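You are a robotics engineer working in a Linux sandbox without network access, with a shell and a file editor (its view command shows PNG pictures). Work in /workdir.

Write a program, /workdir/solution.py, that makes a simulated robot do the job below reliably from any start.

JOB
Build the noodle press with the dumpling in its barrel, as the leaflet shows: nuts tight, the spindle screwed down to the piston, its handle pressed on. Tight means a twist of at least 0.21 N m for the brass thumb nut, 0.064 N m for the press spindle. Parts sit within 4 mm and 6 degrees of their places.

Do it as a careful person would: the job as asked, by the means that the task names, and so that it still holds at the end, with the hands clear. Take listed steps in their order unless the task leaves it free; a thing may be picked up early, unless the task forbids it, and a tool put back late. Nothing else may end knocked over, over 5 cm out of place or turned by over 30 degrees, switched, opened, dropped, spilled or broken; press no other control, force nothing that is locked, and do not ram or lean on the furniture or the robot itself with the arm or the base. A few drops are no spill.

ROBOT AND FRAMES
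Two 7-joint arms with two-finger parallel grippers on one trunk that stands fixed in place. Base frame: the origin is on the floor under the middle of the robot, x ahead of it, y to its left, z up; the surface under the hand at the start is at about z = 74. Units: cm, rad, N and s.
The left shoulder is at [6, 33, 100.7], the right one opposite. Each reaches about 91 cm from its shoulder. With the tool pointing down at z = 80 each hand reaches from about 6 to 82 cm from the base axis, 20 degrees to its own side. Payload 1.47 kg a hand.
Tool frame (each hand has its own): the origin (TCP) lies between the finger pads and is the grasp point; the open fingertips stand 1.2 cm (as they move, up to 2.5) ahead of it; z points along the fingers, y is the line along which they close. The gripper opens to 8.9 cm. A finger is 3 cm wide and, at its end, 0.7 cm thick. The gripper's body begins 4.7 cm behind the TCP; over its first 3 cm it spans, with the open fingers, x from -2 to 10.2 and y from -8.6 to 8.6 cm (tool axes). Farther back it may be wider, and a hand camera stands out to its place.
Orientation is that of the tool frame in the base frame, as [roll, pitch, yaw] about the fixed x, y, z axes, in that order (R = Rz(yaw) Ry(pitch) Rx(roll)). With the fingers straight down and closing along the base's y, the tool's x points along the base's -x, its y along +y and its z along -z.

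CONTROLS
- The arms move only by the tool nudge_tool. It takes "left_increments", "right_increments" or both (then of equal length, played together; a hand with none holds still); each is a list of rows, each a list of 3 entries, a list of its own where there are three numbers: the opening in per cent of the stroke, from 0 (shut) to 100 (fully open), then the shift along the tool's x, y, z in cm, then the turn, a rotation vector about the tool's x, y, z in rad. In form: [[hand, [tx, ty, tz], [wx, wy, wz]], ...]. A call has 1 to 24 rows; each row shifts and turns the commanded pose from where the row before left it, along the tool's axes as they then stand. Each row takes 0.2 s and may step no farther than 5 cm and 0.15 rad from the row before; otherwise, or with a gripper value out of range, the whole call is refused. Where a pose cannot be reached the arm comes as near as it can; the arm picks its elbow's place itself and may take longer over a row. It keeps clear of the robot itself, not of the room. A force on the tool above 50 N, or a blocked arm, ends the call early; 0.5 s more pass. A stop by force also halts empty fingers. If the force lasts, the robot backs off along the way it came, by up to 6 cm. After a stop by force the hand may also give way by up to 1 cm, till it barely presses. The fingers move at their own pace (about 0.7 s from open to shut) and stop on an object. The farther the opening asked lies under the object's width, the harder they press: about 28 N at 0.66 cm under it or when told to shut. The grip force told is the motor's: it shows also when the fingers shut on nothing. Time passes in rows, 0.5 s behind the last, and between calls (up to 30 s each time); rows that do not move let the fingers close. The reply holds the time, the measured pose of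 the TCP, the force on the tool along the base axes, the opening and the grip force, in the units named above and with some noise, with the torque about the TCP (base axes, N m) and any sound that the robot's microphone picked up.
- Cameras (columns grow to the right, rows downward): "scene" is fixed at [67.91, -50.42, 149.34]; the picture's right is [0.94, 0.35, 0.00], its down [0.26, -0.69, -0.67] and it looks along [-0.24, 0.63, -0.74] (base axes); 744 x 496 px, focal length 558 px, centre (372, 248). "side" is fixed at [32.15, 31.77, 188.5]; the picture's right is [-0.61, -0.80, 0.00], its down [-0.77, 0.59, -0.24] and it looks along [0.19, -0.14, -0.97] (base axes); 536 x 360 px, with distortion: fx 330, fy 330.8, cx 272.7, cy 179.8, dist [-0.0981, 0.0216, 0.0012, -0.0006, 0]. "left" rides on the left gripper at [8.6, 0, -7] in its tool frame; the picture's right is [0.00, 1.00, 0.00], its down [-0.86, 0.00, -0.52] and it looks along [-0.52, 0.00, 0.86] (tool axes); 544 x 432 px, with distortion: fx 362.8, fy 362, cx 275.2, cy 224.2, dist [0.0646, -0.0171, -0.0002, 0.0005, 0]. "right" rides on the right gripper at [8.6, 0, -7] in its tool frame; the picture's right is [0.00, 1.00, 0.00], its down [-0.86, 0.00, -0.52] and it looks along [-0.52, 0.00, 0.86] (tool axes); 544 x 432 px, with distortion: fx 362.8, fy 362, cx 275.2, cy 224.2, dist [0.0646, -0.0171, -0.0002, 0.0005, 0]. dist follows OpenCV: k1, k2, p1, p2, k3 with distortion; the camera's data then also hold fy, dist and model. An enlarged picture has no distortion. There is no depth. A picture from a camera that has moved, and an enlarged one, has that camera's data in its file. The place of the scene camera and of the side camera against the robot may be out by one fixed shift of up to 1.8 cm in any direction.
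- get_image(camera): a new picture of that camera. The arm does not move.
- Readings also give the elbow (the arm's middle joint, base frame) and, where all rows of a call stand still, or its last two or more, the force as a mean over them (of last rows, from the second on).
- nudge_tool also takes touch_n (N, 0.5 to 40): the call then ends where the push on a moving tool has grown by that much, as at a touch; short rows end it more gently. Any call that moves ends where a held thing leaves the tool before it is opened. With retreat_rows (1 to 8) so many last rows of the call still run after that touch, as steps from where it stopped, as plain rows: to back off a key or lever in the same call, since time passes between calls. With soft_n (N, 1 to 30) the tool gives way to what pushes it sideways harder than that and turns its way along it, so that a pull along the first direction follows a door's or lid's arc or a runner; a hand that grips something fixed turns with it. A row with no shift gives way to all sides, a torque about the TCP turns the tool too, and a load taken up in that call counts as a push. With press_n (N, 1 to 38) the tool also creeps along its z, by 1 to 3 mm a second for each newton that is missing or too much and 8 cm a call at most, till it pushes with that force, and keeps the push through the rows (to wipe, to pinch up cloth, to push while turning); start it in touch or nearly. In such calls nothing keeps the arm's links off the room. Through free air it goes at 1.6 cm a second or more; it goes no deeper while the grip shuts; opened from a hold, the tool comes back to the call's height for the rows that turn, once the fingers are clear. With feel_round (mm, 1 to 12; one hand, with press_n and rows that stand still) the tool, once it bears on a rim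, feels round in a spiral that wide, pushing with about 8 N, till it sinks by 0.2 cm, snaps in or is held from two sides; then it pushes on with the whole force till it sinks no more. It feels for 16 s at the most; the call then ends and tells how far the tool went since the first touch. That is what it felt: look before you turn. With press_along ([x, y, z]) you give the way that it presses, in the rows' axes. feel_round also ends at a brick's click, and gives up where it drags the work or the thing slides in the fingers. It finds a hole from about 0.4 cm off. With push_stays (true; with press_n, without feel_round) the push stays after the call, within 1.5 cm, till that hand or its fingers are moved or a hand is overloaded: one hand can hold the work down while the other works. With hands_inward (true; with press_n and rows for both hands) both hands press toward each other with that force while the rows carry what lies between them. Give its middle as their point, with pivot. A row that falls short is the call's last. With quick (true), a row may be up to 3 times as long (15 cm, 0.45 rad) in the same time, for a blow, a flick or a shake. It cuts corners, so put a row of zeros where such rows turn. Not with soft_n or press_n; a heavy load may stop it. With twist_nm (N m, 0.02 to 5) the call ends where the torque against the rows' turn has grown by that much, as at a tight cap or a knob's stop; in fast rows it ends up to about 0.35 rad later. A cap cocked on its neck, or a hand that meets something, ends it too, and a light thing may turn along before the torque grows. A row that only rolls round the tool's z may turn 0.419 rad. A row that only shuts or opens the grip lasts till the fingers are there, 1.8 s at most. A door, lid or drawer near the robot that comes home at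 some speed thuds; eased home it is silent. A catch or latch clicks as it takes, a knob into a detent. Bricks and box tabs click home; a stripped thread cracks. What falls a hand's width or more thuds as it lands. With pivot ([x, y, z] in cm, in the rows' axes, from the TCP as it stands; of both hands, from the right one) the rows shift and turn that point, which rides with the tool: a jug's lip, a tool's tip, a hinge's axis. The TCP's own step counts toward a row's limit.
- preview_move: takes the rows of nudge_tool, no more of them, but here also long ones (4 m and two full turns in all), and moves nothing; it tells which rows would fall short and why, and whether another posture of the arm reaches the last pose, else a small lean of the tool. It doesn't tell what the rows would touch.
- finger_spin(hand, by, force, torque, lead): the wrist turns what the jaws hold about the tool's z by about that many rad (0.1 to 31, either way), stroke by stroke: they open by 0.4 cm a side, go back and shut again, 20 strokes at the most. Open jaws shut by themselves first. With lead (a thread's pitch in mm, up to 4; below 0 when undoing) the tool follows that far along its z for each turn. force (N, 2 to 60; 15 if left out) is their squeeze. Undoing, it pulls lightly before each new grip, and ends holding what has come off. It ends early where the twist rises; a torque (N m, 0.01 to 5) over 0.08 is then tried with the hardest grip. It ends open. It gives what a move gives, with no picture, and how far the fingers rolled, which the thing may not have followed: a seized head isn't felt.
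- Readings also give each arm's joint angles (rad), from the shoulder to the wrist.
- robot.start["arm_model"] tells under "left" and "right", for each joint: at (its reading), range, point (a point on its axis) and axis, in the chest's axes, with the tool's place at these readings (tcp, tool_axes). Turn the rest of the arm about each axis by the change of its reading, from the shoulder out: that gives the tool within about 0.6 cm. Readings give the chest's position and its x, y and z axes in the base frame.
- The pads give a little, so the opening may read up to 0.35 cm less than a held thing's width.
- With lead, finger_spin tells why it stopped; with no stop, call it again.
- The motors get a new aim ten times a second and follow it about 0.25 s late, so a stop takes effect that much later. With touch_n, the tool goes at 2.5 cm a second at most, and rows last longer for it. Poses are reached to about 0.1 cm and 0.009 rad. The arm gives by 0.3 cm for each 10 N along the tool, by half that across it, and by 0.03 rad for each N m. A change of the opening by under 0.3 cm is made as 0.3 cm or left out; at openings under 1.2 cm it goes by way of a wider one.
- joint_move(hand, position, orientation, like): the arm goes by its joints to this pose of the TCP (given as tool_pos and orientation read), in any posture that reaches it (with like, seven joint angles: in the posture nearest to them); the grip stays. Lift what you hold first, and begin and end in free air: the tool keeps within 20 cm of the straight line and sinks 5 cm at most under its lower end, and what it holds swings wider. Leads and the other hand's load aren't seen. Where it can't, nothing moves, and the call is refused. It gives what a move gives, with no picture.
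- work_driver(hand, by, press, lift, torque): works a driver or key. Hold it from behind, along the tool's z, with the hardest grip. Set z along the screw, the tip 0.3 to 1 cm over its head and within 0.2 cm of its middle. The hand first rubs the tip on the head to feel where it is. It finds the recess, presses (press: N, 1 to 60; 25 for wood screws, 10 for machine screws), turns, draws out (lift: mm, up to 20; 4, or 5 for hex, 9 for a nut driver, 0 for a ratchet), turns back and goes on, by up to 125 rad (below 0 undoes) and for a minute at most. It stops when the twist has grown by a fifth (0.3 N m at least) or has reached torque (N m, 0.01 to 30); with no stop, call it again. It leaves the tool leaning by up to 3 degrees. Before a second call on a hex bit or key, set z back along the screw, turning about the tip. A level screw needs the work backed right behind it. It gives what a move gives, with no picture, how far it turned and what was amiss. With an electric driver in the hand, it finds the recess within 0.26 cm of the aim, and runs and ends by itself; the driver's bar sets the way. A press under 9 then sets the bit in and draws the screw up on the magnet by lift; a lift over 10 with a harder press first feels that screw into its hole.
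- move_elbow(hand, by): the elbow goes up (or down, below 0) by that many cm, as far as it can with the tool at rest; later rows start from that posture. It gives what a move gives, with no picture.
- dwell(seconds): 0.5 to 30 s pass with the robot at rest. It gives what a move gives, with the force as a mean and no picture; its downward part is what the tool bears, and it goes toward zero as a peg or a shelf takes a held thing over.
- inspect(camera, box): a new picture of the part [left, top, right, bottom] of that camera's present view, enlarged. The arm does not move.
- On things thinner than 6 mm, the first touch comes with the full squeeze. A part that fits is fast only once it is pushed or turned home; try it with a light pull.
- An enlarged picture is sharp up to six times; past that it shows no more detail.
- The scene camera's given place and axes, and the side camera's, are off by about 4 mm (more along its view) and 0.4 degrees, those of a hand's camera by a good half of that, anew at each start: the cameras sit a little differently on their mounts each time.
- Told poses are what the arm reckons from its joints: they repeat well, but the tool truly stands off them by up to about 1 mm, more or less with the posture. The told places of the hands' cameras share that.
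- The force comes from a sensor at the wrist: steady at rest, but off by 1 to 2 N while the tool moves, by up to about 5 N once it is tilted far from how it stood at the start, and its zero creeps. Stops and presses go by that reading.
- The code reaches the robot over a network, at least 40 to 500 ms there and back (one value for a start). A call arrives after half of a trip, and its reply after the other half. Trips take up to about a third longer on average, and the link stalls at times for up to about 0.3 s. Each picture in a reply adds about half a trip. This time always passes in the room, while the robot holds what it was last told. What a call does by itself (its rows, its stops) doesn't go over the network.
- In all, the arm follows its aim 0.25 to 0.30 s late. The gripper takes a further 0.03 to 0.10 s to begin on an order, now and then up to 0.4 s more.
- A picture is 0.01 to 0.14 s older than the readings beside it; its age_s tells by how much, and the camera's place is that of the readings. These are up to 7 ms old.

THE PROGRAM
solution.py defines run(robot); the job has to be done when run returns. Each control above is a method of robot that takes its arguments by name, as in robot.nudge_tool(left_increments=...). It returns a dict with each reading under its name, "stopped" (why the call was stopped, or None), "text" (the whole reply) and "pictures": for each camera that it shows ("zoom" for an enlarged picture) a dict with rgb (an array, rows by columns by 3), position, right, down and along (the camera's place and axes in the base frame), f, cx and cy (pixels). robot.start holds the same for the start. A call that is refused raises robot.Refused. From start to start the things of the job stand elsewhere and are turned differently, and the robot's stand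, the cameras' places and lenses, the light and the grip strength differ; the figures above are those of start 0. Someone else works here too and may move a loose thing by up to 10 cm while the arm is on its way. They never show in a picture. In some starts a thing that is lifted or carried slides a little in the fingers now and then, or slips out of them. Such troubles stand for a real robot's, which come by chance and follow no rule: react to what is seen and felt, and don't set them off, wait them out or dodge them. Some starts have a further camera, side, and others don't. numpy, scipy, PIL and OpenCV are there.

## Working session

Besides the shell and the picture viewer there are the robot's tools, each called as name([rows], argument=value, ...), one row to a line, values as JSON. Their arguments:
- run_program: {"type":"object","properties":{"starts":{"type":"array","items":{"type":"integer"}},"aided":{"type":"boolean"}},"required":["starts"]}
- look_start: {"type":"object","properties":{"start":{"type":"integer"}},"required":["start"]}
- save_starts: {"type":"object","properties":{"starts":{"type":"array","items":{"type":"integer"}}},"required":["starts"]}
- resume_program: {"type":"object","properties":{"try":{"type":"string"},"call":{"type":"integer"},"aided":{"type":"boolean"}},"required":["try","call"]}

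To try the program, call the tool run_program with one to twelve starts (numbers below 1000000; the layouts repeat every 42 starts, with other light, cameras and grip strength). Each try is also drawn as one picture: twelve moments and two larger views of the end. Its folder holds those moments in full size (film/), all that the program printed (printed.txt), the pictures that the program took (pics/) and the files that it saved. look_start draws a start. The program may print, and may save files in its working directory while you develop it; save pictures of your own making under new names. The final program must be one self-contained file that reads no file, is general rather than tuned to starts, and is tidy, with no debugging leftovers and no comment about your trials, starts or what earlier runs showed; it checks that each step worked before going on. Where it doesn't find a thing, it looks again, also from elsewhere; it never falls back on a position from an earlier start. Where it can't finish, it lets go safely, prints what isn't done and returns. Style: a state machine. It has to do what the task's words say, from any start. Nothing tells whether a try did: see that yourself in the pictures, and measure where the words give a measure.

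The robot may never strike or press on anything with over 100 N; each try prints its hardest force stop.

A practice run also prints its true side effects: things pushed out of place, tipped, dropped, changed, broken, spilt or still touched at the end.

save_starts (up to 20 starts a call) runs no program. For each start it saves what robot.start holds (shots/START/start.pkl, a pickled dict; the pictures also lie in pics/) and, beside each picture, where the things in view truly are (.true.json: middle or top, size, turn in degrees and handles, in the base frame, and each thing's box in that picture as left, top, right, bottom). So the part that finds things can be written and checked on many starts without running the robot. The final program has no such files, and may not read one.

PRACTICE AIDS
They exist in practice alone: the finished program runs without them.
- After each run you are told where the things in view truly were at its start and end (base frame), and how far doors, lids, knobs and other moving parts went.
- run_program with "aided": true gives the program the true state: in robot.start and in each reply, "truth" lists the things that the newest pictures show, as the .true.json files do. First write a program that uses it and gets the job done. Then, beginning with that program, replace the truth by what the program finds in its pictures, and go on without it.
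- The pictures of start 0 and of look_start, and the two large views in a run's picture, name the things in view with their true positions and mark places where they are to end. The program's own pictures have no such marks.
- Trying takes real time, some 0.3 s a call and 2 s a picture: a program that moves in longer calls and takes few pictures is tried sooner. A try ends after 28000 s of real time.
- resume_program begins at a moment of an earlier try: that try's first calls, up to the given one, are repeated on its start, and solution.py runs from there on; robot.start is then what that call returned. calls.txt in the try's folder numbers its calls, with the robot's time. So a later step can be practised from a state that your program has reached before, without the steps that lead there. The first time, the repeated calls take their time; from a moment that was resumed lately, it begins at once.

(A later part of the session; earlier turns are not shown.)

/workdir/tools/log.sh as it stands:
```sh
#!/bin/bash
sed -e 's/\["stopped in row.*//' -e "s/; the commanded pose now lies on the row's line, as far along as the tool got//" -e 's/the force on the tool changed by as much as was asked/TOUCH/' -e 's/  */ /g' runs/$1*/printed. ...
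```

View /workdir/start0/pics/000_scene.png

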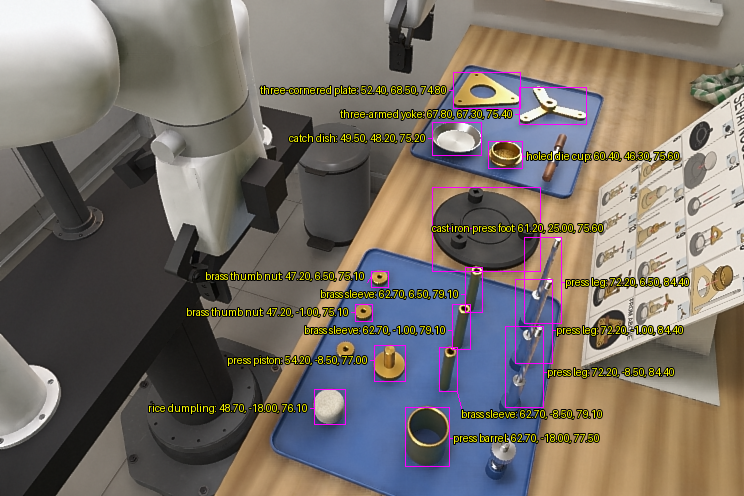

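```bash
cd /workdir; for r in 018 019 020 021 022; do echo "### $r"; tools/log.sh $r | cut -c1-330 | grep -v "go err" | head -60; done
```

```text
### 018
[365.5] right grip p [ 48.75 -18. 78.71] f [-1.3 -0.1 3.6] t [-0.03 -0.08 0. ] w 3.61 g 4.5 
[366.6] right mean [-1.3, -0.22, 3.37] p [ 48.75 -18. 78.71] f [-1.3 -0.1 3.4] t [-0.06 -0.09 -0.01] w 3.61 g 4.4 
[368.9] right mean [-0.34, 0.18, 0.05] p [ 48.71 -18.05 80.06] f [-0.5 0.1 -0.1] t [-0.02 -0.08 -0.01] w 3.61 g 3.5 
 TRUE rice dumpling [48.7, -18.0, 77.5] -90.0 0 [75.8, 79.2] [4.2, 4.2, 3.4]
[376.3] right mean [-0.43, -0.09, 0.1] p [53.99 4.02 79.41] f [-0.5 -0.1 0.1] t [ 0. -0.09 0. ] w 3.61 g 4.2 
[379.7] right mean [-0.61, -0.17, 2.78] p [53.97 4. 78.7 ] f [-0.3 0. 2.7] t [-0.01 -0.06 0. ] w 3.61 g 4.0 
[380.7] right grip p [53.99 3.99 78.6 ] f [-0.3 -0.1 0.7] t [ 0.01 -0.05 -0.01] w 5.62 g 0.0 
 TRUE rice dumpling [54.0, 4.0, 76.1] -90.0 0 [74.4, 77.8] [4.2, 4.2, 3.4]
[390.8] left grip p [ 53.94 4.04 103.13] f [0.2 0. 0. ] t [0.02 0.04 0. ] w 5.59 g 0.0 
[396.2] left fine 2 [0.01 0.02 0.02] p [54.01 4.02 81.74] f [ 0.1 0. -0.3] t [0.01 0.01 0.01] w 5.59 g 0.0 
[400.0] left grip p [54.01 3.96 78.79] f [ 0.8 -0.9 2.1] t [0.01 0.08 0.01] w 3.65 g 3.7 
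[401.1] left mean [0.77, -1.07, 2.45] p [54.01 3.98 78.79] f [ 0.7 -1.1 2.7] t [-0.03 0.06 0. ] w 3.65 g 2.8 
[403.4] left mean [-0.06, -0.09, -0.66] p [53.99 4.07 80.23] f [-0.1 -0.1 -0.7] t [ 0.02 -0.01 -0.01] w 3.65 g 2.5 
 TRUE rice dumpling [53.9, 4.1, 77.5] -90.0 0 [75.8, 79.2] [4.2, 4.2, 3.4]
[414.5] left fine 4 [ 0.01 -0.01 0.03] p [61.21 24.99 94.95] f [ 0.1 0.1 -0.4] t [-0.01 0.02 0. ] w 3.65 g 3.3 
 TRUE rice dumpling [61.1, 25.1, 92.3] -90.0 0 [90.6, 94.0] [4.2, 4.2, 3.4]
[423.2] left mean [0.36, -0.21, -0.19] p [61.19 24.96 92.49] f [ 0.4 -0.2 -0.2] t [ 0.03 0.06 -0.01] w 3.65 g 2.8 
 TRUE rice dumpling [61.1, 25.0, 89.8] -90.0 0 [88.1, 91.5] [4.2, 4.2, 3.4]
[425.3] left grip p [61.19 24.95 92.37] f [ 0.5 -0.1 0.4] t [ 0.02 0.08 -0.01] w 5.02 g 0.1 
[426.4] left mean [0.54, -0.1, 0.43] p [61.19 24.95 92.39] f [0.5 0. 0.3] t [ 0.01 0.09 -0.01] w 5.02 g 0.1 
 TRUE press barrel [61.3, 24.9, 86.7] -90.0 0 [83.6, 89.8] [5.4, 5.4, 6.2]
 TRUE rice dumpling [61.1, 25.0, 85.3] -98.0 0 [83.6, 87.0] [4.2, 4.2, 3.4]
[433.1] left grip p [ 54.14 -8.53 102.99] f [0.2 0.1 0.1] t [-0.01 0.03 -0.01] w 3.5 g 0.1 
[437.0] left fine 1 [ 0. -0.03 -0.05] p [54.2 -8.53 83.05] f [ 0.2 -0.2 0. ] t [0.04 0.02 0. ] w 3.5 g 0.1 
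[440.3] left grip p [54.15 -8.47 80.02] f [0.3 0.4 0.3] t [-0.04 0.02 0.01] w 1.6 g 27.7 
[441.4] left mean [0.55, 0.24, 0.24] p [54.14 -8.47 80.02] f [0.5 0.4 0.3] t [-0.03 0.04 0.01] w 1.6 g 27.4 
[443.7] left mean [0.68, -0.32, -2.42] p [54.18 -8.44 81.46] f [ 0.6 -0.3 -2.4] t [ 0.05 0.08 -0.01] w 1.6 g 27.8 
 TRUE press piston [54.2, -8.5, 78.5] -90.0 0 [75.9, 81.1] [4.6, 4.6, 5.2]
[458.1] left fine 5 [0.03 0.03 0.02] p [61.23 25.03 96.32] f [ 0.3 -0.1 -2.3] t [0.02 0.04 0. ] w 1.6 g 27.8 
 TRUE press piston [61.2, 25.0, 93.3] -90.0 0 [90.7, 95.9] [4.6, 4.6, 5.2]
[468.4] left mean [0.16, -0.52, -0.15] p [61.15 25.03 92.62] f [ 0.2 -0.6 0. ] t [0.12 0.05 0. ] w 1.6 g 28.2 
 TRUE rice dumpling [61.1, 25.0, 85.3] -98.0 0 [83.6, 87.0] [4.2, 4.2, 3.4]
 TRUE press piston [61.2, 25.0, 89.6] -90.0 0 [87.0, 92.2] [4.6, 4.6, 5.2]
[469.8] left grip p [61.17 25.02 92.52] f [ 0.2 -0.1 0.1] t [0.01 0.02 0. ] w 3.04 g 0.1 
[470.9] left mean [0.26, -0.19, 0.12] p [61.17 25.02 92.53] f [ 0.1 -0.3 0.1] t [0.05 0.02 0. ] w 3.04 g 0.0 
 TRUE press barrel [61.2, 24.9, 86.7] -90.0 0 [83.6, 89.8] [5.4, 5.4, 6.2]
 TRUE rice dumpling [61.1, 25.0, 85.3] -98.0 0 [83.6, 87.0] [4.2, 4.2, 3.4]
 TRUE press piston [61.2, 25.0, 89.6] -90.0 0 [87.0, 92.2] [4.6, 4.6, 5.2]
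[475.4] left grip p [ 62.67 6.55 102.91] f [ 0.4 0. -0.1] t [0.01 0.06 0. ] w 3.53 g 0.1 
[477.8] left fine 0 [ 0.01 -0.02 -0.08] p [62.71 6.48 86.32] f [ 0.2 0. -0.2] t [ 0.01 0.04 -0.01] w 3.53 g 0.0 
[481.2] left grip p [62.73 6.49 83.3 ] f [ 0.5 -0.1 0. ] t [0. 0.07 0. ] w 1.56 g 28.2 
[482.4] left mean [0.5, -0.15, 0.28] p [62.72 6.49 83.3 ] f [ 0.5 -0.4 0.4] t [0.04 0.03 0. ] w 1.56 g 28.2 
[484.7] left mean [0.37, -0.17, -0.92] p [62.66 6.48 84.78] f [ 0.3 0. -1. ] t [0. 0.05 0. ] w 1.56 g 28.2 
 TRUE brass sleeve [62.6, 6.5, 80.6] -90.0 0 [75.9, 85.4] [1.6, 1.5, 9.5]
 TRUE brass sleeve [62.7, -1.0, 79.1] -90.0 0 [74.4, 83.9] [1.6, 1.5, 9.5]
 TRUE brass sleeve [62.7, -8.5, 79.1] -90.0 0 [74.4, 83.9] [1.6, 1.5, 9.5]
[497.8] left fine 3 [ 0.01 -0.02 0.03] p [ 68.41 24.98 104.93] f [ 0.6 -0.2 -1.1] t [ 0.04 0.1 -0.01] w 1.56 g 28.0 
 TRUE brass sleeve [68.4, 24.9, 100.8] -31.0 0 [96.0, 105.5] [1.6, 1.5, 9.5]
 TRUE brass sleeve [62.7, -1.0, 79.1] -90.0 0 [74.4, 83.9] [1.6, 1.5, 9.5]
 TRUE brass sleeve [62.7, -8.5, 79.1] -90.0 0 [74.4, 83.9] [1.6, 1.5, 9.5]
[503.6] left mean [0.38, 0.09, -1.18] p [ 68.46 25. 103.44] f [ 0.3 0.2 -1.1] t [-0.01 0.03 -0.01] w 1.56 g 27.1 
 TRUE brass sleeve [68.4, 25.0, 99.3] -31.0 0 [94.5, 104.0] [1.6, 1.5, 9.5]
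 TRUE brass sleeve [62.7, -1.0, 79.1] -90.0 0 [74.4, 83.9] [1.6, 1.5, 9.5]
 TRUE brass sleeve [62.7, -8.5, 79.1] -90.0 0 [74.4, 83.9] [1.6, 1.5, 9.5]
[512.6] left mean [0.63, -0.29, 0.02] p [68.38 24.98 92.9 ] f [ 0.7 -0.3 0. ] t [ 0.07 0.02 -0.01] w 1.56 g 27.6 
[513.6] left grip p [68.38 24.98 92.9 ] f [ 0.3 -0.4 0.1] t [ 0.07 0.04 -0.01] w 3.0 g 0.1 
 TRUE brass sleeve [68.3, 25.0, 88.7] -31.0 0 [84.0, 93.5] [1.6, 1.5, 9.5]
 TRUE brass sleeve [62.7, -1.0, 79.1] -90.0 0 [74.4, 83.9] [1.6, 1.5, 9.5]
 TRUE brass sleeve [62.7, -8.5, 79.1] -90.0 0 [74.4, 83.9] [1.6, 1.5, 9.5]
### 019
[520.4] left grip p [ 58.02 4.9 105.01] f [ 0.7 -0.4 0. ] t [0.06 0.1 0. ] w 3.5 g 0.0 
[533.1] left fine 5 [0.01 0.02 0.02] p [62.71 -0.98 86.42] f [ 0.4 -0.2 -0.1] t [0.03 0.05 0. ] w 3.5 g 0.1 
[536.4] left grip p [62.67 -0.98 83.43] f [0.2 0. 0.1] t [ 0. 0.06 -0.01] w 1.6 g 27.8 
[537.5] left mean [0.08, 0.11, 0.14] p [62.67 -0.98 83.43] f [0.1 0.2 0.4] t [-0.02 0.06 -0.01] w 1.6 g 28.3 
[540.0] left mean [0.13, -0.16, -1.17] p [62.73 -0.99 84.88] f [ 0.1 -0.2 -1.2] t [0.04 0.01 0. ] w 1.6 g 27.4 
[548.8] left fine 2 [ 0.01 -0.01 0. ] p [ 57.61 31.23 104.9 ] f [ 0.3 -0.4 -0.8] t [ 0.06 0.04 -0.01] w 1.6 g 27.6 
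[554.4] left mean [-0.07, -0.32, -1.01] p [ 57.59 31.25 103.36] f [ 0. -0.5 -0.9] t [0.07 0. 0. ] w 1.6 g 28.4 
 TRUE brass sleeve [68.3, 25.0, 88.7] -31.0 0 [84.0, 93.5] [1.6, 1.5, 9.5]
 TRUE brass sleeve [57.6, 31.2, 99.1] -50.0 0 [94.3, 103.8] [1.6, 1.5, 9.5]
 TRUE brass sleeve [62.7, -8.5, 79.1] -90.0 0 [74.4, 83.9] [1.6, 1.5, 9.5]
[563.0] left mean [0.35, 0.39, 0.12] p [57.61 31.21 93.04] f [0.3 0.3 0.1] t [-0.04 0.04 -0.01] w 1.6 g 28.3 
[564.1] left grip p [57.61 31.21 93.04] f [0.1 0.3 0. ] t [-0.05 0.02 -0.01] w 3.04 g 0.0 
[568.4] left grip p [ 57.98 4.98 104.98] f [ 0.4 -0.1 0. ] t [ 0. 0.06 -0.02] w 3.53 g 0.1 
[579.9] left fine 5 [-0.02 0.01 -0.01] p [62.68 -8.49 86.39] f [ 0.2 -0.1 -0.5] t [ 0.03 0.03 -0.01] w 3.53 g 0.0 
[583.2] left grip p [62.71 -8.53 83.41] f [0.3 0.2 0.1] t [-0.03 0.04 -0.01] w 1.6 g 27.7 
[584.3] left mean [0.41, 0.08, 0.01] p [62.71 -8.53 83.41] f [0.4 0.2 0.1] t [-0.02 0.05 -0.01] w 1.6 g 27.9 
[586.6] left mean [0.17, -0.24, -1.27] p [62.67 -8.51 84.87] f [ 0.2 -0.3 -1.3] t [ 0.05 0.02 -0.01] w 1.6 g 27.5 
[601.0] left fine 5 [-0.03 0.02 0. ] p [ 57.57 18.78 104.9 ] f [ 0. 0. -1.4] t [ 0.01 0. -0.01] w 1.6 g 28.1 
[606.6] left mean [0.05, -0.01, -0.63] p [ 57.54 18.77 103.33] f [ 0.1 0. -0.4] t [ 0. 0.02 -0.01] w 1.6 g 28.0 
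 TRUE brass sleeve [68.3, 25.0, 88.7] -31.0 0 [84.0, 93.5] [1.6, 1.5, 9.5]
 TRUE brass sleeve [57.6, 31.2, 88.7] -50.0 0 [84.0, 93.5] [1.6, 1.5, 9.5]
 TRUE brass sleeve [57.5, 18.8, 99.1] -50.0 0 [94.3, 103.8] [1.6, 1.5, 9.5]
[615.2] left mean [0.34, -0.01, 0.18] p [57.56 18.77 93. ] f [0.2 0.1 0.2] t [ 0. 0.01 -0.01] w 1.6 g 27.8 
[616.3] left grip p [57.56 18.77 93. ] f [ 0.1 -0.2 0.1] t [ 0.04 0.01 -0.01] w 3.04 g 0.0 
[621.4] left grip p [ 57.99 54.92 102.01] f [ 0.4 0. -0.1] t [ 0.01 0.07 -0.01] w 8.89 g 0.0 
[624.6] left grip p [68.77 66.13 89.78] f [ 0.1 -0.1 0. ] t [ 0.02 0.02 -0.01] w 5.02 g 0.1 
[629.8] left fine 2 [ 0.02 -0.02 -0.05] p [66.02 67.41 80.75] f [ 0.2 0. -0.5] t [ 0. 0.03 -0.01] w 5.02 g 0.1 
[632.8] left grip p [65.96 67.41 77.75] f [ 0.7 -0.5 0.3] t [ 0.02 0.12 -0.05] w 3.38 g 27.9 
[633.9] left mean [0.52, -0.42, 0.08] p [65.94 67.41 77.75] f [ 0.9 0. -0.2] t [ 0.21 0.01 -0.02] w 3.38 g 28.3 
[636.3] left mean [0.25, 0.11, -4.22] p [65.99 67.41 79.23] f [ 0.4 0.1 -4.2] t [-0.01 0.05 -0.02] w 3.38 g 28.2 
 TRUE three-armed yoke [67.7, 67.3, 76.9] -94.0 0 [75.9, 77.9] [15.1, 13.4, 2.0]
[650.4] left fine 5 [ 0.02 -0.04 0.03] p [61.22 24.96 99.33] f [ 0.4 0. -4.4] t [ 0.01 0.05 -0.01] w 3.38 g 28.3 
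 TRUE three-armed yoke [63.0, 25.0, 97.0] -90.0 0 [96.0, 98.0] [15.1, 13.4, 2.0]
[660.1] left mean [-0.34, 0.23, -2.92] p [61.19 25. 96.85] f [-0.4 0.3 -3. ] t [-0.07 -0.03 -0.01] w 3.38 g 27.6 
 TRUE three-armed yoke [63.0, 25.0, 94.5] -90.0 0 [93.5, 95.5] [15.1, 13.4, 2.0]
[661.5] left grip p [61.2 25. 96.88] f [ 0. -0.3 -0.4] t [ 0.04 0. -0.01] w 4.98 g 0.0 
 TRUE three-armed yoke [63.0, 25.0, 94.5] -90.0 0 [93.5, 95.5] [15.1, 13.4, 2.0]
[667.7] left grip p [46.6 7.03 81.3 ] f [ 0.2 -0.2 -0.3] t [0.01 0.02 0. ] w 4.48 g 0.1 
[678.3] left fine 5 [ 0. -0.04 0.03] p [47.2 6.46 80.2 ] f [ 0.2 -0.1 -0.1] t [0.02 0.03 0. ] w 4.48 g 0.1 
[681.7] left grip p [47.25 6.46 77.18] f [ 0.2 -0.3 -0.2] t [0.05 0.04 0.01] w 2.77 g 28.0 
[682.8] left mean [0.0, -0.24, -0.26] p [47.25 6.46 77.18] f [ 0. -0.2 -0.4] t [0.04 0.01 0.01] w 2.77 g 28.1 
[685.1] left mean [0.0, 0.12, -0.4] p [47.22 6.49 78.67] f [ 0.1 0. -0.3] t [-0.01 0.01 0. ] w 2.77 g 27.5 
 TRUE brass thumb nut [47.1, 6.5, 76.6] -90.0 0 [75.9, 77.3] [2.8, 2.8, 1.4]
 TRUE brass thumb nut [47.2, -1.0, 75.1] -90.0 0 [74.4, 75.8] [2.8, 2.8, 1.4]
[700.1] left fine 5 [-0.08 0.05 0.09] p [57.52 18.81 98.76] f [-0.3 -0.2 -0.4] t [ 0.05 -0.05 0. ] w 2.77 g 28.6 
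[704.4] left mean [0.82, -0.18, 0.56] p [57.55 18.82 97.84] f [ 0.8 -0.2 0.6] t [ 0.02 0.05 -0.01] w 2.77 g 28.0 
 TRUE brass thumb nut [57.5, 18.8, 95.7] -89.0 0 [95.0, 96.5] [2.8, 2.8, 1.4]
 TRUE brass thumb nut [47.2, -1.0, 75.1] -90.0 0 [74.4, 75.8] [2.8, 2.8, 1.4]
### 020
[753.0] left spin {'by': 12, 'lead': 1.25, 'torque': 0.35, 'force': 15} q [ 0.19 0.22 0.09 1.75 -0.03 1.18 0.16] p [57.6 18.76 97.53] f [-0.1 -0.4 -0.3] t [ 0.08 -0.02 0. ] w 4.14 g 0.1 ['fingers rolled: 12.008', 'strokes: 6']
{'stopped': None, 'clock': 753.0, 'fingers rolled': 12.008, 'strokes': 6}
 TRUE brass thumb nut [57.6, 18.8, 95.5] -56.0 0 [94.8, 96.2] [2.8, 2.8, 1.4]
 TRUE brass thumb nut [47.2, -1.0, 75.1] -90.0 0 [74.4, 75.8] [2.8, 2.8, 1.4]
 TRUE brass thumb nut [47.2, -8.5, 75.1] -90.0 0 [74.4, 75.8] [2.8, 2.8, 1.4]
[794.4] left spin {'by': 12, 'lead': 1.25, 'torque': 0.35, 'force': 15} q [-0.04 0.22 0.34 1.77 -0.08 1.16 -2.39] p [57.66 18.8 97.32] f [ 0.3 -0.3 -0.4] t [0.06 0.03 0. ] w 4.1 g 0.1 ['fingers rolled: 12.008', 'strokes: 5']
{'stopped': None, 'clock': 794.4, 'fingers rolled': 12.008, 'strokes': 5}
 TRUE brass thumb nut [57.6, 18.8, 95.3] -21.0 0 [94.6, 96.0] [2.8, 2.8, 1.4]
 TRUE brass thumb nut [47.2, -1.0, 75.1] -90.0 0 [74.4, 75.8] [2.8, 2.8, 1.4]
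 TRUE brass thumb nut [47.2, -8.5, 75.1] -90.0 0 [74.4, 75.8] [2.8, 2.8, 1.4]
[843.1] left spin {'by': 12, 'lead': 1.25, 'torque': 0.35, 'force': 15} q [ 0.01 0.2 0.29 1.79 -0.06 1.13 -1.83] p [57.46 18.77 97.1 ] f [ 0.3 -0.2 -0.3] t [0.03 0.04 0. ] w 4.1 g 0.1 ['fingers rolled: 12.008', 'strokes: 5']
{'stopped': None, 'clock': 843.1, 'fingers rolled': 12.008, 'strokes': 5}
 TRUE brass thumb nut [57.5, 18.8, 95.0] 11.0 0 [94.3, 95.7] [2.8, 2.8, 1.4]
 TRUE brass thumb nut [47.2, -1.0, 75.1] -90.0 0 [74.4, 75.8] [2.8, 2.8, 1.4]
 TRUE brass thumb nut [47.2, -8.5, 75.1] -90.0 0 [74.4, 75.8] [2.8, 2.8, 1.4]
[867.1] left spin {'by': 12, 'lead': 1.25, 'torque': 0.35, 'force': 15} q [ 0.15 0.2 0.13 1.79 -0.03 1.13 0.01] p [57.63 18.76 97.05] f [ 0.3 -0.2 0.2] t [0.03 0.05 0. ] w 4.14 g 0.0 the twist at the wrist rose to the torque asked for ['fingers rolled: 2.234', 'strokes: 3', 'stopped: the twist at the wrist rose to the torque ask
{'stopped': 'the twist at the wrist rose to the torque asked for', 'clock': 867.1, 'fingers rolled': 2.234, 'strokes': 3}
 TRUE brass thumb nut [57.6, 18.8, 95.0] -117.0 0 [94.3, 95.7] [2.8, 2.8, 1.4]
 TRUE brass thumb nut [47.2, -1.0, 75.1] -90.0 0 [74.4, 75.8] [2.8, 2.8, 1.4]
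 TRUE brass thumb nut [47.2, -8.5, 75.1] -90.0 0 [74.4, 75.8] [2.8, 2.8, 1.4]
[878.7] left spin {'by': 12, 'lead': 1.25, 'torque': 0.35, 'force': 15} q [ 0.15 0.2 0.13 1.79 -0.03 1.13 -0. ] p [57.64 18.75 97.05] f [ 0.4 -0.1 0.1] t [0.02 0.06 0. ] w 4.14 g 0.0 the twist at the wrist rose to the torque asked for ['fingers rolled: 0.017', 'strokes: 2', 'stopped: the twist at the wrist rose to the torque ask
{'stopped': 'the twist at the wrist rose to the torque asked for', 'clock': 878.7, 'fingers rolled': 0.017, 'strokes': 2}
 TRUE brass thumb nut [57.6, 18.8, 95.0] -117.0 0 [94.3, 95.7] [2.8, 2.8, 1.4]
 TRUE brass thumb nut [47.2, -1.0, 75.1] -90.0 0 [74.4, 75.8] [2.8, 2.8, 1.4]
 TRUE brass thumb nut [47.2, -8.5, 75.1] -90.0 0 [74.4, 75.8] [2.8, 2.8, 1.4]
### 021
[882.7] left grip p [ 49.98 7.99 102.03] f [ 0.1 -0.1 -0.3] t [0.02 0.02 0. ] w 4.48 g 0.1 
[889.8] left fine 3 [0. 0.01 0.06] p [47.2 -0.99 80.23] f [ 0.3 -0.2 0.3] t [0.03 0.05 0. ] w 4.48 g 0.1 
[893.0] left grip p [47.23 -0.98 77.18] f [0.7 0. 0.2] t [0. 0.09 0. ] w 2.77 g 28.3 
[894.1] left mean [0.49, -0.01, 0.28] p [47.23 -0.98 77.18] f [ 0.3 -0.1 0.1] t [0.02 0.04 0.01] w 2.77 g 27.1 
[896.4] left mean [0.33, 0.1, -0.53] p [47.22 -1. 78.67] f [ 0.3 0.1 -0.6] t [0. 0.04 0.01] w 2.77 g 28.1 
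[907.3] left mean [-0.21, 0.17, 0.47] p [57.61 31.26 97.86] f [-0.1 0.1 0.4] t [0.02 0.04 0. ] w 2.77 g 28.2 
[969.7] left spin {'by': 31, 'lead': 1.25, 'torque': 0.3, 'force': 15} q [-0.14 0.14 0.18 1.85 -0.01 1.14 -2.77] p [57.59 31.32 97.41] f [0.5 0.2 0. ] t [-0.01 0.08 0.01] w 4.14 g 0.1 ['fingers rolled: 19.548', 'strokes: 7']
[1029.4] left spin {'by': 31, 'lead': 1.25, 'torque': 0.3, 'force': 15} q [-0.14 0.15 0.18 1.84 -0.03 1.15 -2.77] p [57.52 31.33 97.21] f [ 0.4 -0.3 -0.1] t [0.04 0.05 0. ] w 4.1 g 0.1 ['fingers rolled: 15.708', 'strokes: 6']
 TRUE brass thumb nut [57.6, 18.8, 95.0] -116.0 0 [94.3, 95.7] [2.8, 2.8, 1.4]
 TRUE brass thumb nut [57.5, 31.3, 95.0] 153.0 0 [94.3, 95.8] [2.8, 2.8, 1.4]
 TRUE brass thumb nut [47.2, -8.5, 75.1] -90.0 0 [74.4, 75.8] [2.8, 2.8, 1.4]
[1036.0] left grip p [ 50.02 8.04 102.03] f [0. 0.3 0.1] t [-0.04 0. 0. ] w 4.52 g 0.2 
[1049.1] left fine 5 [-0.01 -0.03 -0.04] p [47.19 -8.53 80.13] f [ 0.4 -0.1 0. ] t [0.02 0.06 0. ] w 4.52 g 0.0 
[1052.1] left grip p [47.13 -8.46 77.12] f [ 0.2 -0.2 0.1] t [ 0.04 -0.01 0. ] w 2.77 g 27.9 
[1053.2] left mean [0.24, -0.19, 0.26] p [47.13 -8.46 77.12] f [ 0.3 -0.1 0.2] t [0.04 0. 0.01] w 2.77 g 28.2 
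[1055.5] left mean [0.24, -0.08, -0.37] p [47.17 -8.48 78.63] f [ 0.1 -0.1 -0.4] t [0.03 0.03 0. ] w 2.77 g 28.0 
[1066.0] left mean [-0.23, -0.66, 0.35] p [68.39 25.01 97.75] f [-0.2 -0.7 0.4] t [0. 0.06 0. ] w 2.74 g 27.6 
[1128.8] left spin {'by': 31, 'lead': 1.25, 'torque': 0.3, 'force': 15} q [-0.22 0.62 0.53 1.24 -0.32 1.35 -2.85] p [68.42 24.96 97.48] f [0.3 0. 0. ] t [0.01 0.05 0. ] w 4.1 g 0.0 ['fingers rolled: 19.897', 'strokes: 7']
[1188.2] left spin {'by': 31, 'lead': 1.25, 'torque': 0.3, 'force': 15} q [-0.23 0.6 0.52 1.28 -0.28 1.32 -2.87] p [68.36 25.02 97.17] f [0.3 0.1 0.2] t [-0.01 0.05 0. ] w 4.1 g 0.1 ['fingers rolled: 15.708', 'strokes: 6']
 TRUE brass thumb nut [57.6, 18.8, 95.0] -116.0 0 [94.3, 95.7] [2.8, 2.8, 1.4]
 TRUE brass thumb nut [57.6, 31.3, 95.0] 154.0 0 [94.3, 95.7] [2.8, 2.8, 1.4]
 TRUE brass thumb nut [68.4, 25.0, 95.0] 134.0 0 [94.3, 95.7] [2.8, 2.8, 1.4]
[1198.1] right grip p [ 48.02 -24.97 103. ] f [-0.2 -0.9 0.7] t [ 0.12 -0.06 0. ] w 4.45 g 0.0 
[1208.2] right grip p [ 71.42 -18.19 81.61] f [-0.4 -0.1 1. ] t [-0.01 0.02 0.01] w 2.89 g 27.5 
[1210.7] right mean [-0.09, -0.38, -0.23] p [ 71.45 -18.2 85.65] f [ 0. -0.4 -0.2] t [0.02 0.1 0.04] w 2.89 g 27.6 
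 TRUE press spindle [72.2, -18.0, 82.7] -90.0 0 [78.5, 87.0] [3.0, 3.0, 8.5]
[1227.2] right fine 5 [-0.01 0.03 0. ] p [ 60.77 24.34 103.21] f [ 0.4 -0.6 -0.4] t [-0.04 0.07 0.07] w 2.89 g 28.0 
[1239.0] right mean [-0.65, -1.44, 1.08] p [ 60.76 24.31 101.47] f [-0.7 -1.4 1.1] t [-0.12 0.09 0.03] w 2.89 g 27.9 
### 022
[1240.4] right grip p [ 60.77 24.3 101.49] f [ 0.1 -0.3 1.6] t [-0.12 0.07 0.02] w 4.48 g 0.1 
[1241.5] right mean [0.03, -0.29, 1.7] p [ 60.76 24.3 101.47] f [ 0. -0.3 1.7] t [-0.11 0.07 0.03] w 4.48 g 0.2 
 TRUE press spindle [61.2, 25.0, 98.5] -45.0 0 [94.3, 102.8] [3.0, 3.0, 8.5]
 TRUE press spindle [61.2, 25.0, 98.5] -45.0 0 [94.3, 102.8] [3.0, 3.0, 8.5]
[1257.9] left grip p [ 52.03 35.03 110. ] f [ 0.3 -0.1 -0.4] t [0.02 0.04 0. ] w 4.1 g 0.1 
[1264.6] left grip p [57.55 31.26 97.11] f [ 0.5 -0.2 0.1] t [0.04 0.03 0. ] w 2.81 g 27.7 
[1266.1] left twist p [57.64 31.33 97.1 ] f [ 1. 0.2 -0.4] t [-0.09 0.14 0.06] w 2.81 g 27.7 stopped in row 3 (left hand): the torque grew by the amount asked; the commanded pose is now the measured one ['stopped in row 3 (left hand): the torque grew by the amount asked; the commanded pose is now the measured one']
[1267.2] left mean [1.15, -0.05, -0.4] p [57.63 31.33 97.1 ] f [ 1. -0.2 -0.3] t [-0.06 0.1 0.06] w 2.81 g 27.8 
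[1268.2] left grip p [57.64 31.39 97.09] f [ 0.8 1.7 -0.2] t [-0.03 0.1 0.11] w 4.07 g 0.3 
[1270.3] left grip p [ 57.53 31.25 107.98] f [ 0.4 -0.2 0.2] t [0.03 0.05 0. ] w 4.07 g 0.1 
[1278.1] left grip p [ 68.37 25.02 108.02] f [ 0.3 0.2 -0.1] t [-0.02 0.05 0.01] w 4.41 g 0.0 
[1302.3] left spin {'by': 6.283, 'lead': 3, 'torque': 0.1, 'force': 15} q [-0.11 0.29 0.31 1.52 -0.09 1.35 -1.89] p [ 61.16 24.95 102.5 ] f [ 0.4 -0.2 0.3] t [0.04 0.05 0.01] w 4.45 g 0.0 ['fingers rolled: 6.283', 'strokes: 3']
 TRUE press piston [61.2, 25.0, 89.6] -90.0 0 [87.0, 92.2] [4.6, 4.6, 5.2]
[1329.5] left spin {'by': 6.283, 'lead': 3, 'torque': 0.1, 'force': 15} q [-0.1 0.29 0.29 1.52 -0.09 1.34 -1.89] p [ 61.2 24.97 102.19] f [ 0. 0.1 -0.2] t [-0.01 0.01 0.01] w 4.45 g 0.0 ['fingers rolled: 6.283', 'strokes: 3']
 TRUE press piston [61.2, 25.0, 89.6] -90.0 0 [87.0, 92.2] [4.6, 4.6, 5.2]
[1356.6] left spin {'by': 6.283, 'lead': 3, 'torque': 0.1, 'force': 15} q [-0.09 0.3 0.28 1.53 -0.08 1.34 -1.9 ] p [ 61.23 24.98 101.8 ] f [ 0.3 0.1 -0.2] t [-0.01 0.05 0.01] w 4.45 g 0.1 ['fingers rolled: 6.283', 'strokes: 3']
 TRUE press piston [61.2, 25.0, 89.6] -90.0 0 [87.0, 92.2] [4.6, 4.6, 5.2]
```

```bash
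cd /workdir; for r in 009 010 011 012 013 014 015 024; do echo "### $r"; tools/log.sh $r | cut -c1-230 | grep -v "TRUE" | grep -E "TOUCH|press|mean|grip|stopped" | head -42; done
```

```text
### 009
<class 'list'> [{'name': 'cast iron press foot', 'centre': [61.2, 25.0, 75.6], 'size': [19.6, 19.6, 3.2], 'yaw': -90.0, 'tilt': 0, 'foot_top_z': [74.0, 77.2]}, {'name': 'catch dish', 'centre': [49.5, 48.2, 75.2], 'size': [10.4, 10
[8.9] right grip p [ 49.94 -10.07 107.97] f [0.2 0.1 0.1] t [-0.02 0.04 0.01] w 3.5 g 0.1 
[13.9] right grip p [71.58 6.04 90.7 ] f [0.3 1.3 0.6] t [-0.02 -0.01 -0.07] w 0.8 g 27.9 
[15.0] right mean [0.47, 1.31, 0.88] p [71.57 6.05 90.7 ] f [0.5 1.1 0.8] t [ 0. 0. -0.04] w 0.8 g 28.6 
[18.0] right mean [0.34, 0.57, -1.48] p [71.55 6.08 95.72] f [ 0.4 0.5 -1.5] t [-0.05 0.05 -0.03] w 0.8 g 28.1 
### 010
[9.3] right grip p [ 49.94 -20.02 108.05] f [0.4 0.4 0. ] t [-0.06 0.06 -0.01] w 3.0 g 0.1 
[22.3] right grip p [71.61 -8.93 90.72] f [0.4 0.8 0. ] t [-0.01 0.09 -0.01] w 0.8 g 28.3 
[23.4] right mean [0.29, 0.9, 0.02] p [71.61 -8.94 90.73] f [0.1 0.9 0. ] t [ 0.01 0.08 -0.02] w 0.8 g 27.8 
[26.0] right mean [0.49, 0.66, -1.48] p [71.61 -8.99 94.72] f [ 0.6 0.8 -1.4] t [-0.09 0.09 -0.04] w 0.8 g 28.6 
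[37.4] right mean [0.69, 0.67, -1.36] p [67.99 24.56 93.93] f [ 0.8 0.7 -1.2] t [-0.09 0.13 -0.03] w 0.8 g 28.1 
[41.6] right mean [-0.53, 0.51, -1.5] p [67.92 24.62 92.67] f [-0.6 0.5 -1.6] t [-0.13 0.26 -0.03] w 0.8 g 27.5 
[59.6] right press p [67.94 24.46 91.68] f [0.3 3.9 5.6] t [0.37 0.06 0.02] w 0.8 g 28.0 ['the right tool went since the first touch: [0.05, -0.16, -0.05]']
[60.7] right mean [0.24, 3.93, 5.5] p [67.94 24.45 91.68] f [0.4 4. 5.7] t [0.34 0.1 0. ] w 0.8 g 27.9 
### 011
[63.0] right mean [-0.13, 2.55, 6.03] p [67.96 24.49 91.7 ] f [0. 2.4 6.1] t [0.24 0.14 0.02] w 0.8 g 28.0 
[65.7] right press p [67.98 24.59 91.66] f [-2.5 0.6 18.3] t [ 0. 0.28 -0.02] w 0.8 g 28.0 
[66.8] right mean [-2.45, 0.71, 18.22] p [67.98 24.6 91.66] f [-2.5 0.7 18.1] t [ 0.02 0.25 -0.02] w 0.8 g 28.2 
[68.9] right mean [-2.59, 1.04, 19.11] p [68.08 24.61 91.65] f [-3. 1. 19.3] t [ 0.03 0.27 -0.04] w 0.8 g 27.9 
[70.8] right mean [-3.99, 0.4, 19.0] p [68.13 24.64 91.67] f [-3.9 0.5 19.1] t [ 0.04 0.32 -0.01] w 0.8 g 27.9 
[72.8] right mean [-6.73, -0.25, 19.18] p [68.16 24.69 91.67] f [-6.4 -0.3 19.1] t [0.01 0.31 0.03] w 0.8 g 27.9 
[74.7] right mean [-1.26, 1.51, 17.79] p [68.04 24.62 91.67] f [-1.3 1.7 17.7] t [ 0.21 0.05 -0.03] w 0.8 g 28.1 
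[76.8] right mean [-0.29, 2.17, 16.61] p [67.97 24.59 91.65] f [-0.3 2. 16.7] t [ 0.3 -0.09 -0.02] w 0.8 g 28.0 
[78.8] right mean [-0.24, 2.22, 17.05] p [67.81 24.53 91.64] f [-0.2 2.1 17. ] t [ 0.27 -0.09 0.01] w 0.8 g 27.4 
[80.7] right mean [1.76, 2.61, 16.9] p [67.73 24.5 91.63] f [ 1.7 2.7 16.9] t [ 0.22 -0.15 -0.02] w 0.8 g 27.6 
[82.7] right mean [-2.53, 0.97, 17.65] p [67.93 24.55 91.63] f [-2.6 1. 17.8] t [ 0.05 0.22 -0.02] w 0.8 g 28.3 
[85.4] right mean [-1.16, 1.94, 13.05] p [67.94 24.55 91.63] f [-0.9 2. 13. ] t [ 0.17 0.07 -0.02] w 0.8 g 27.8 
[88.5] right mean [-2.82, 1.01, 18.42] p [67.93 24.54 91.63] f [-2.6 0.8 18.5] t [ 0.06 0.23 -0.01] w 0.8 g 28.2 
[89.9] right grip p [67.92 24.55 91.62] f [0.3 0.6 0.3] t [-0.07 0.05 -0.04] w 2.51 g 0.0 
[91.0] right mean [0.27, 0.74, 0.38] p [67.92 24.55 91.63] f [0.2 0.9 0.4] t [-0.11 0.05 -0.07] w 2.51 g 0.1 
### 012
[4.4] left grip p [49.98 39.97 99.95] f [ 0. -0.2 0.4] t [0.02 0. 0.01] w 1.29 g 0.0 
[10.3] left grip p [43.73 48.21 77.41] f [ 0. -0.6 2.4] t [ 0. -0.27 0.03] w 0.53 g 26.7 
[11.4] left mean [-0.12, -0.52, 2.51] p [43.74 48.21 77.41] f [-0.1 -0.4 2.6] t [-0.02 -0.29 0.01] w 0.53 g 25.9 
[14.3] left mean [0.43, -0.05, -0.81] p [43.7 48.12 83.3 ] f [ 0.4 -0.3 -0.9] t [0. 0.04 0.03] w 0.46 g 26.0 
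[21.6] left go err [ 0.06 -0.06 1.31] [ 0.019 -0. 0. ] q [ 2.78 -0.53 -2.33 2.37 1.19 -0.56 -2.59] p [55.42 24.94 78.64] f [0.1 0.4 1.2] t [-0.06 -0.18 0.02] w 0.49 g 26.3 stopped in row 10 (left hand): TOUCH 
[22.7] left mean [0.7, 0.42, 1.34] p [55.39 24.89 78.76] f [1. 0.2 1.6] t [-0.03 -0.21 0.04] w 0.49 g 26.2 
[23.9] left grip p [55.37 24.98 78.64] f [ 0.4 -0.4 -0.1] t [0.02 0.03 0.04] w 1.29 g 0.1 
[37.7] right grip p [ 49.96 -20.05 108.04] f [0.3 0.6 0.1] t [-0.09 0.06 -0.02] w 3.04 g 0.0 
[43.4] right grip p [71.61 -8.91 90.7 ] f [0.4 0.8 0. ] t [-0.05 0.05 -0.04] w 0.8 g 28.0 
[62.8] right go err [0.02 0.06 0.35] [-0.003 -0. 0.001] q [ 1.12 1.15 -0.7 0.95 0.79 0.46 -0.16] p [67.93 24.65 91.65] f [0.7 0.7 0.7] t [-0.04 0.07 -0.01] w 0.8 g 27.6 stopped in row 7 (right hand): TOUCH 
[63.9] right mean [0.64, 0.78, 0.72] p [67.93 24.66 91.65] f [0.7 0.9 0.5] t [-0.07 0.07 -0.04] w 0.8 g 28.1 
[66.2] right press p [67.97 24.74 91.68] f [-1.2 -0.6 13.2] t [-0.21 0.15 -0.05] w 0.8 g 27.8 
[68.2] right grip p [67.97 24.73 91.68] f [0.2 0.6 0.7] t [-0.09 0.08 -0.04] w 3.0 g 0.0 
[71.7] right grip p [ 63.92 21.79 103.17] f [0.2 0.8 0.4] t [-0.09 0.05 -0.07] w 3.0 g 0.0 
[77.4] right grip p [71.53 -1.15 90.67] f [0.2 0.8 0.1] t [-0.11 0.02 -0.1 ] w 0.76 g 27.8 
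[99.5] right go err [ 0.02 -0.09 0.4 ] [0.002 0.001 0.002] q [ 1.31 0.98 -0.6 1.2 0.79 0.34 -0.3 ] p [57.06 30.77 91.67] f [1.2 0. 1.3] t [-0.18 0.01 -0.03] w 0.76 g 28.0 stopped in row 6 (right hand): TOUCH 
[100.6] right mean [0.87, -0.41, 0.76] p [57.05 30.81 91.67] f [ 0.9 -0.6 0.8] t [-0.27 -0.02 -0.05] w 0.76 g 28.1 
[102.8] right press p [57.16 30.87 91.65] f [-0.5 -1.8 13.3] t [-0.34 0. -0.07] w 0.76 g 27.9 
[104.9] right grip p [57.15 30.88 91.65] f [0.3 0.9 0.4] t [-0.12 0.05 -0.05] w 3.0 g 0.1 
[108.3] right grip p [ 53.61 27.43 103.16] f [0.6 0.8 0.4] t [-0.1 0.08 -0.02] w 3.0 g 0.0 
[115.2] right grip p [71.56 6.52 91.01] f [-0.3 0.2 1.8] t [-0.06 0.03 -0.06] w 0.8 g 27.9 
[134.3] right go err [0.04 0.01 0.38] [ 0.003 -0.005 -0.004] q [ 1.02 0.58 -0.27 1.66 1.16 0.31 -1.22] p [57.25 18.14 91.99] f [-0.2 1. 0.8] t [-0.05 0.06 -0.03] w 0.8 g 27.9 stopped in row 6 (right hand): TOUCH 
[135.4] right mean [-0.1, 0.87, 0.75] p [57.25 18.14 91.99] f [-0.1 0.8 0.6] t [-0.06 0.07 -0.02] w 0.8 g 27.7 
[137.7] right press p [57.29 18.19 92.01] f [-2.1 -0.3 13.9] t [-0.16 0.22 -0.03] w 0.8 g 28.2 
[139.7] right grip p [57.29 18.19 92.01] f [0.2 0.4 0.3] t [-0.08 0.03 -0.01] w 3.0 g 0.1 
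### 013
[147.1] left grip p [ 45.32 48.08 103.08] f [ 0.3 -0.3 0.5] t [0.04 0.04 0.01] w 8.89 g 0.1 
[155.2] left grip p [51.51 63.64 94.2 ] f [ 0.3 -0.3 0. ] t [0.03 0.05 0.01] w 2.47 g 0.0 
[159.5] left grip p [50.63 68.61 76.98] f [0.3 0. 0.3] t [0. 0.05 0. ] w 3.57 g 0.0 
[160.5] left grip p [50.61 68.62 76.97] f [0.1 0.3 0. ] t [0. 0.07 0. ] w 4.1 g 0.0 
[161.5] left grip p [50.61 68.6 76.84] f [ 0. -0.4 -3.3] t [0.03 0.04 0.01] w 5.02 g 0.0 
[162.8] left grip p [50.59 68.64 77.04] f [ 0.5 -0.2 0.2] t [0.02 0.08 0. ] w 8.89 g 0.4 
[163.9] left mean [0.49, -0.23, 0.25] p [50.58 68.63 77.01] f [ 0.5 -0.4 0.3] t [0.06 0.07 0. ] w 8.89 g 0.1 
[166.6] left mean [0.07, -0.02, 0.09] p [50.56 68.63 78.01] f [0.2 0.2 0.3] t [-0.03 0.02 0.01] w 8.89 g 0.3 
[169.1] left mean [0.37, -0.43, 0.05] p [50.56 68.57 81.02] f [ 0.3 -0.5 0.1] t [0.07 0.05 0. ] w 8.89 g 0.0 
### 014
[152.2] left grip p [ 45. 44.98 105. ] f [ 0.5 -0.2 0.2] t [0.03 0.07 0. ] w 8.89 g 0.1 
[161.1] left grip p [50.85 72.48 88.81] f [0.1 0.2 0.1] t [-0.03 0.02 0. ] w 3.34 g 0.1 
[165.3] left grip p [46.61 69.01 77.08] f [ 0.7 -0.3 0.2] t [ 0.02 0.01 -0.02] w 2.47 g 28.0 
[166.4] left mean [0.35, -0.53, 0.74] p [46.58 69.02 77.08] f [ 0.1 -0.6 0.9] t [-0.02 0.21 0.1 ] w 2.47 g 28.0 
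[169.2] left mean [0.39, -0.28, -4.37] p [46.53 69.04 78.02] f [ 0.4 -0.2 -4.5] t [0.04 0.22 0. ] w 2.47 g 28.6 
[171.7] left mean [0.32, 0.17, -4.33] p [46.53 68.99 81.05] f [ 0.2 0.2 -4.4] t [-0.01 0.21 0. ] w 2.47 g 26.9 
[177.7] left mean [0.42, -0.22, -4.13] p [ 57.23 24.96 100.38] f [ 0.5 -0.2 -4.2] t [0.04 0.24 0.01] w 2.47 g 27.8 
### 015
[188.5] left mean [0.35, -0.4, -3.99] p [57.29 25.05 96.69] f [ 0.4 -0.4 -3.9] t [0.06 0.22 0. ] w 2.47 g 27.7 
[194.8] left mean [0.3, -0.54, -4.23] p [57.25 25.1 86.65] f [ 0.3 -0.6 -4.3] t [0.07 0.21 0. ] w 2.47 g 27.9 
[198.3] left go err [ 0.03 -0.01 0.67] [-0.003 0. 0. ] q [-0.03 0.29 0.19 2. -0.08 0.85 1.78] p [57.28 25.08 85.87] f [ 0.5 -0.4 -3. ] t [0. 0.1 0.01] w 2.47 g 27.8 stopped in row 13 (left hand): TOUCH 
[199.4] left mean [0.6, -0.6, -2.87] p [57.28 25.08 85.87] f [ 0.6 -0.6 -3. ] t [0.05 0.08 0. ] w 2.47 g 28.3 
[200.8] left grip p [57.28 25.08 85.89] f [ 0.5 -0.2 0. ] t [0.03 0.07 0. ] w 3.46 g 0.0 
[201.9] left mean [0.43, -0.17, 0.04] p [57.27 25.08 85.87] f [ 0.3 -0.2 0. ] t [0.03 0.04 0. ] w 3.46 g 0.0 
### 024
[1434.6] left grip p [69.79 48.74 84.98] f [ 0.2 0. -0.2] t [0.01 0.03 0. ] w 3.99 g 0.1 
[1448.1] left grip p [70.06 47.97 77.76] f [ 0.8 -0.1 0.2] t [0.01 0.09 0.01] w 2.2 g 27.8 
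[1449.2] left mean [0.67, -0.1, 0.03] p [70.06 47.97 77.76] f [ 0.7 -0.1 0. ] t [0. 0.07 0.01] w 2.2 g 28.0 
[1451.6] left mean [0.15, -0.29, -0.52] p [70.05 48.01 79.28] f [ 0. -0.2 -0.6] t [0.04 0.01 0. ] w 2.2 g 28.3 
[1478.3] left go err [-0.03 -0.1 1.1 ] [ 0.002 -0.002 0.002] q [-0.38 0.33 0.65 1.49 -0.2 1.39 1.84] p [ 61.17 24.9 103.49] f [ 0.8 -1.8 -1. ] t [0.02 0.05 0.01] w 2.2 g 27.5 stopped in row 15 (left hand): TOUCH 
[1479.4] left mean [0.89, -1.92, -0.55] p [ 61.17 24.91 103.54] f [ 1.4 -2.4 -0.1] t [-0.05 0.03 0.01] w 2.2 g 28.0 
[1482.8] left press p [ 61.19 24.94 102.93] f [-0.3 -2.4 6.6] t [0.06 0.1 0.01] w 2.2 g 27.9 
[1483.9] left mean [-0.3, -2.36, 6.66] p [ 61.19 24.94 102.93] f [-0.2 -2.3 6.7] t [0.04 0.11 0.01] w 2.2 g 27.4 
[1487.1] left press p [ 61.19 24.9 102.83] f [-3.4 -1.3 15.3] t [ 0.04 0.27 -0.01] w 2.2 g 27.9 ['heard: snap']
[1488.2] left mean [-3.38, -1.35, 15.19] p [ 61.19 24.9 102.83] f [-3.3 -1.4 15.2] t [ 0.06 0.26 -0.01] w 2.2 g 27.9 
[1491.4] left press p [ 61.22 24.87 102.61] f [-5.9 -0.8 21.3] t [ 0.08 0.32 -0.03] w 2.17 g 28.0 
[1492.5] left mean [-5.84, -0.84, 21.34] p [ 61.22 24.87 102.61] f [-5.9 -1. 21.4] t [ 0.11 0.31 -0.04] w 2.17 g 27.6 
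[1495.7] left press p [ 61.22 24.88 102.02] f [-7.4 0.1 29. ] t [ 0.08 0.56 -0.02] w 2.17 g 28.0 
[1496.8] left mean [-7.26, 0.07, 28.89] p [ 61.23 24.88 102.02] f [-7.4 0.2 29. ] t [ 0.07 0.57 -0.02] w 2.17 g 27.8 
[1500.0] left press p [ 61.24 24.87 102.01] f [-9.4 1. 36.3] t [ 0.08 0.78 -0.04] w 2.17 g 28.1 
[1501.1] left mean [-9.47, 0.88, 36.17] p [ 61.24 24.87 102.01] f [-9.4 0.9 36.1] t [ 0.1 0.76 -0.05] w 2.17 g 27.9 
```

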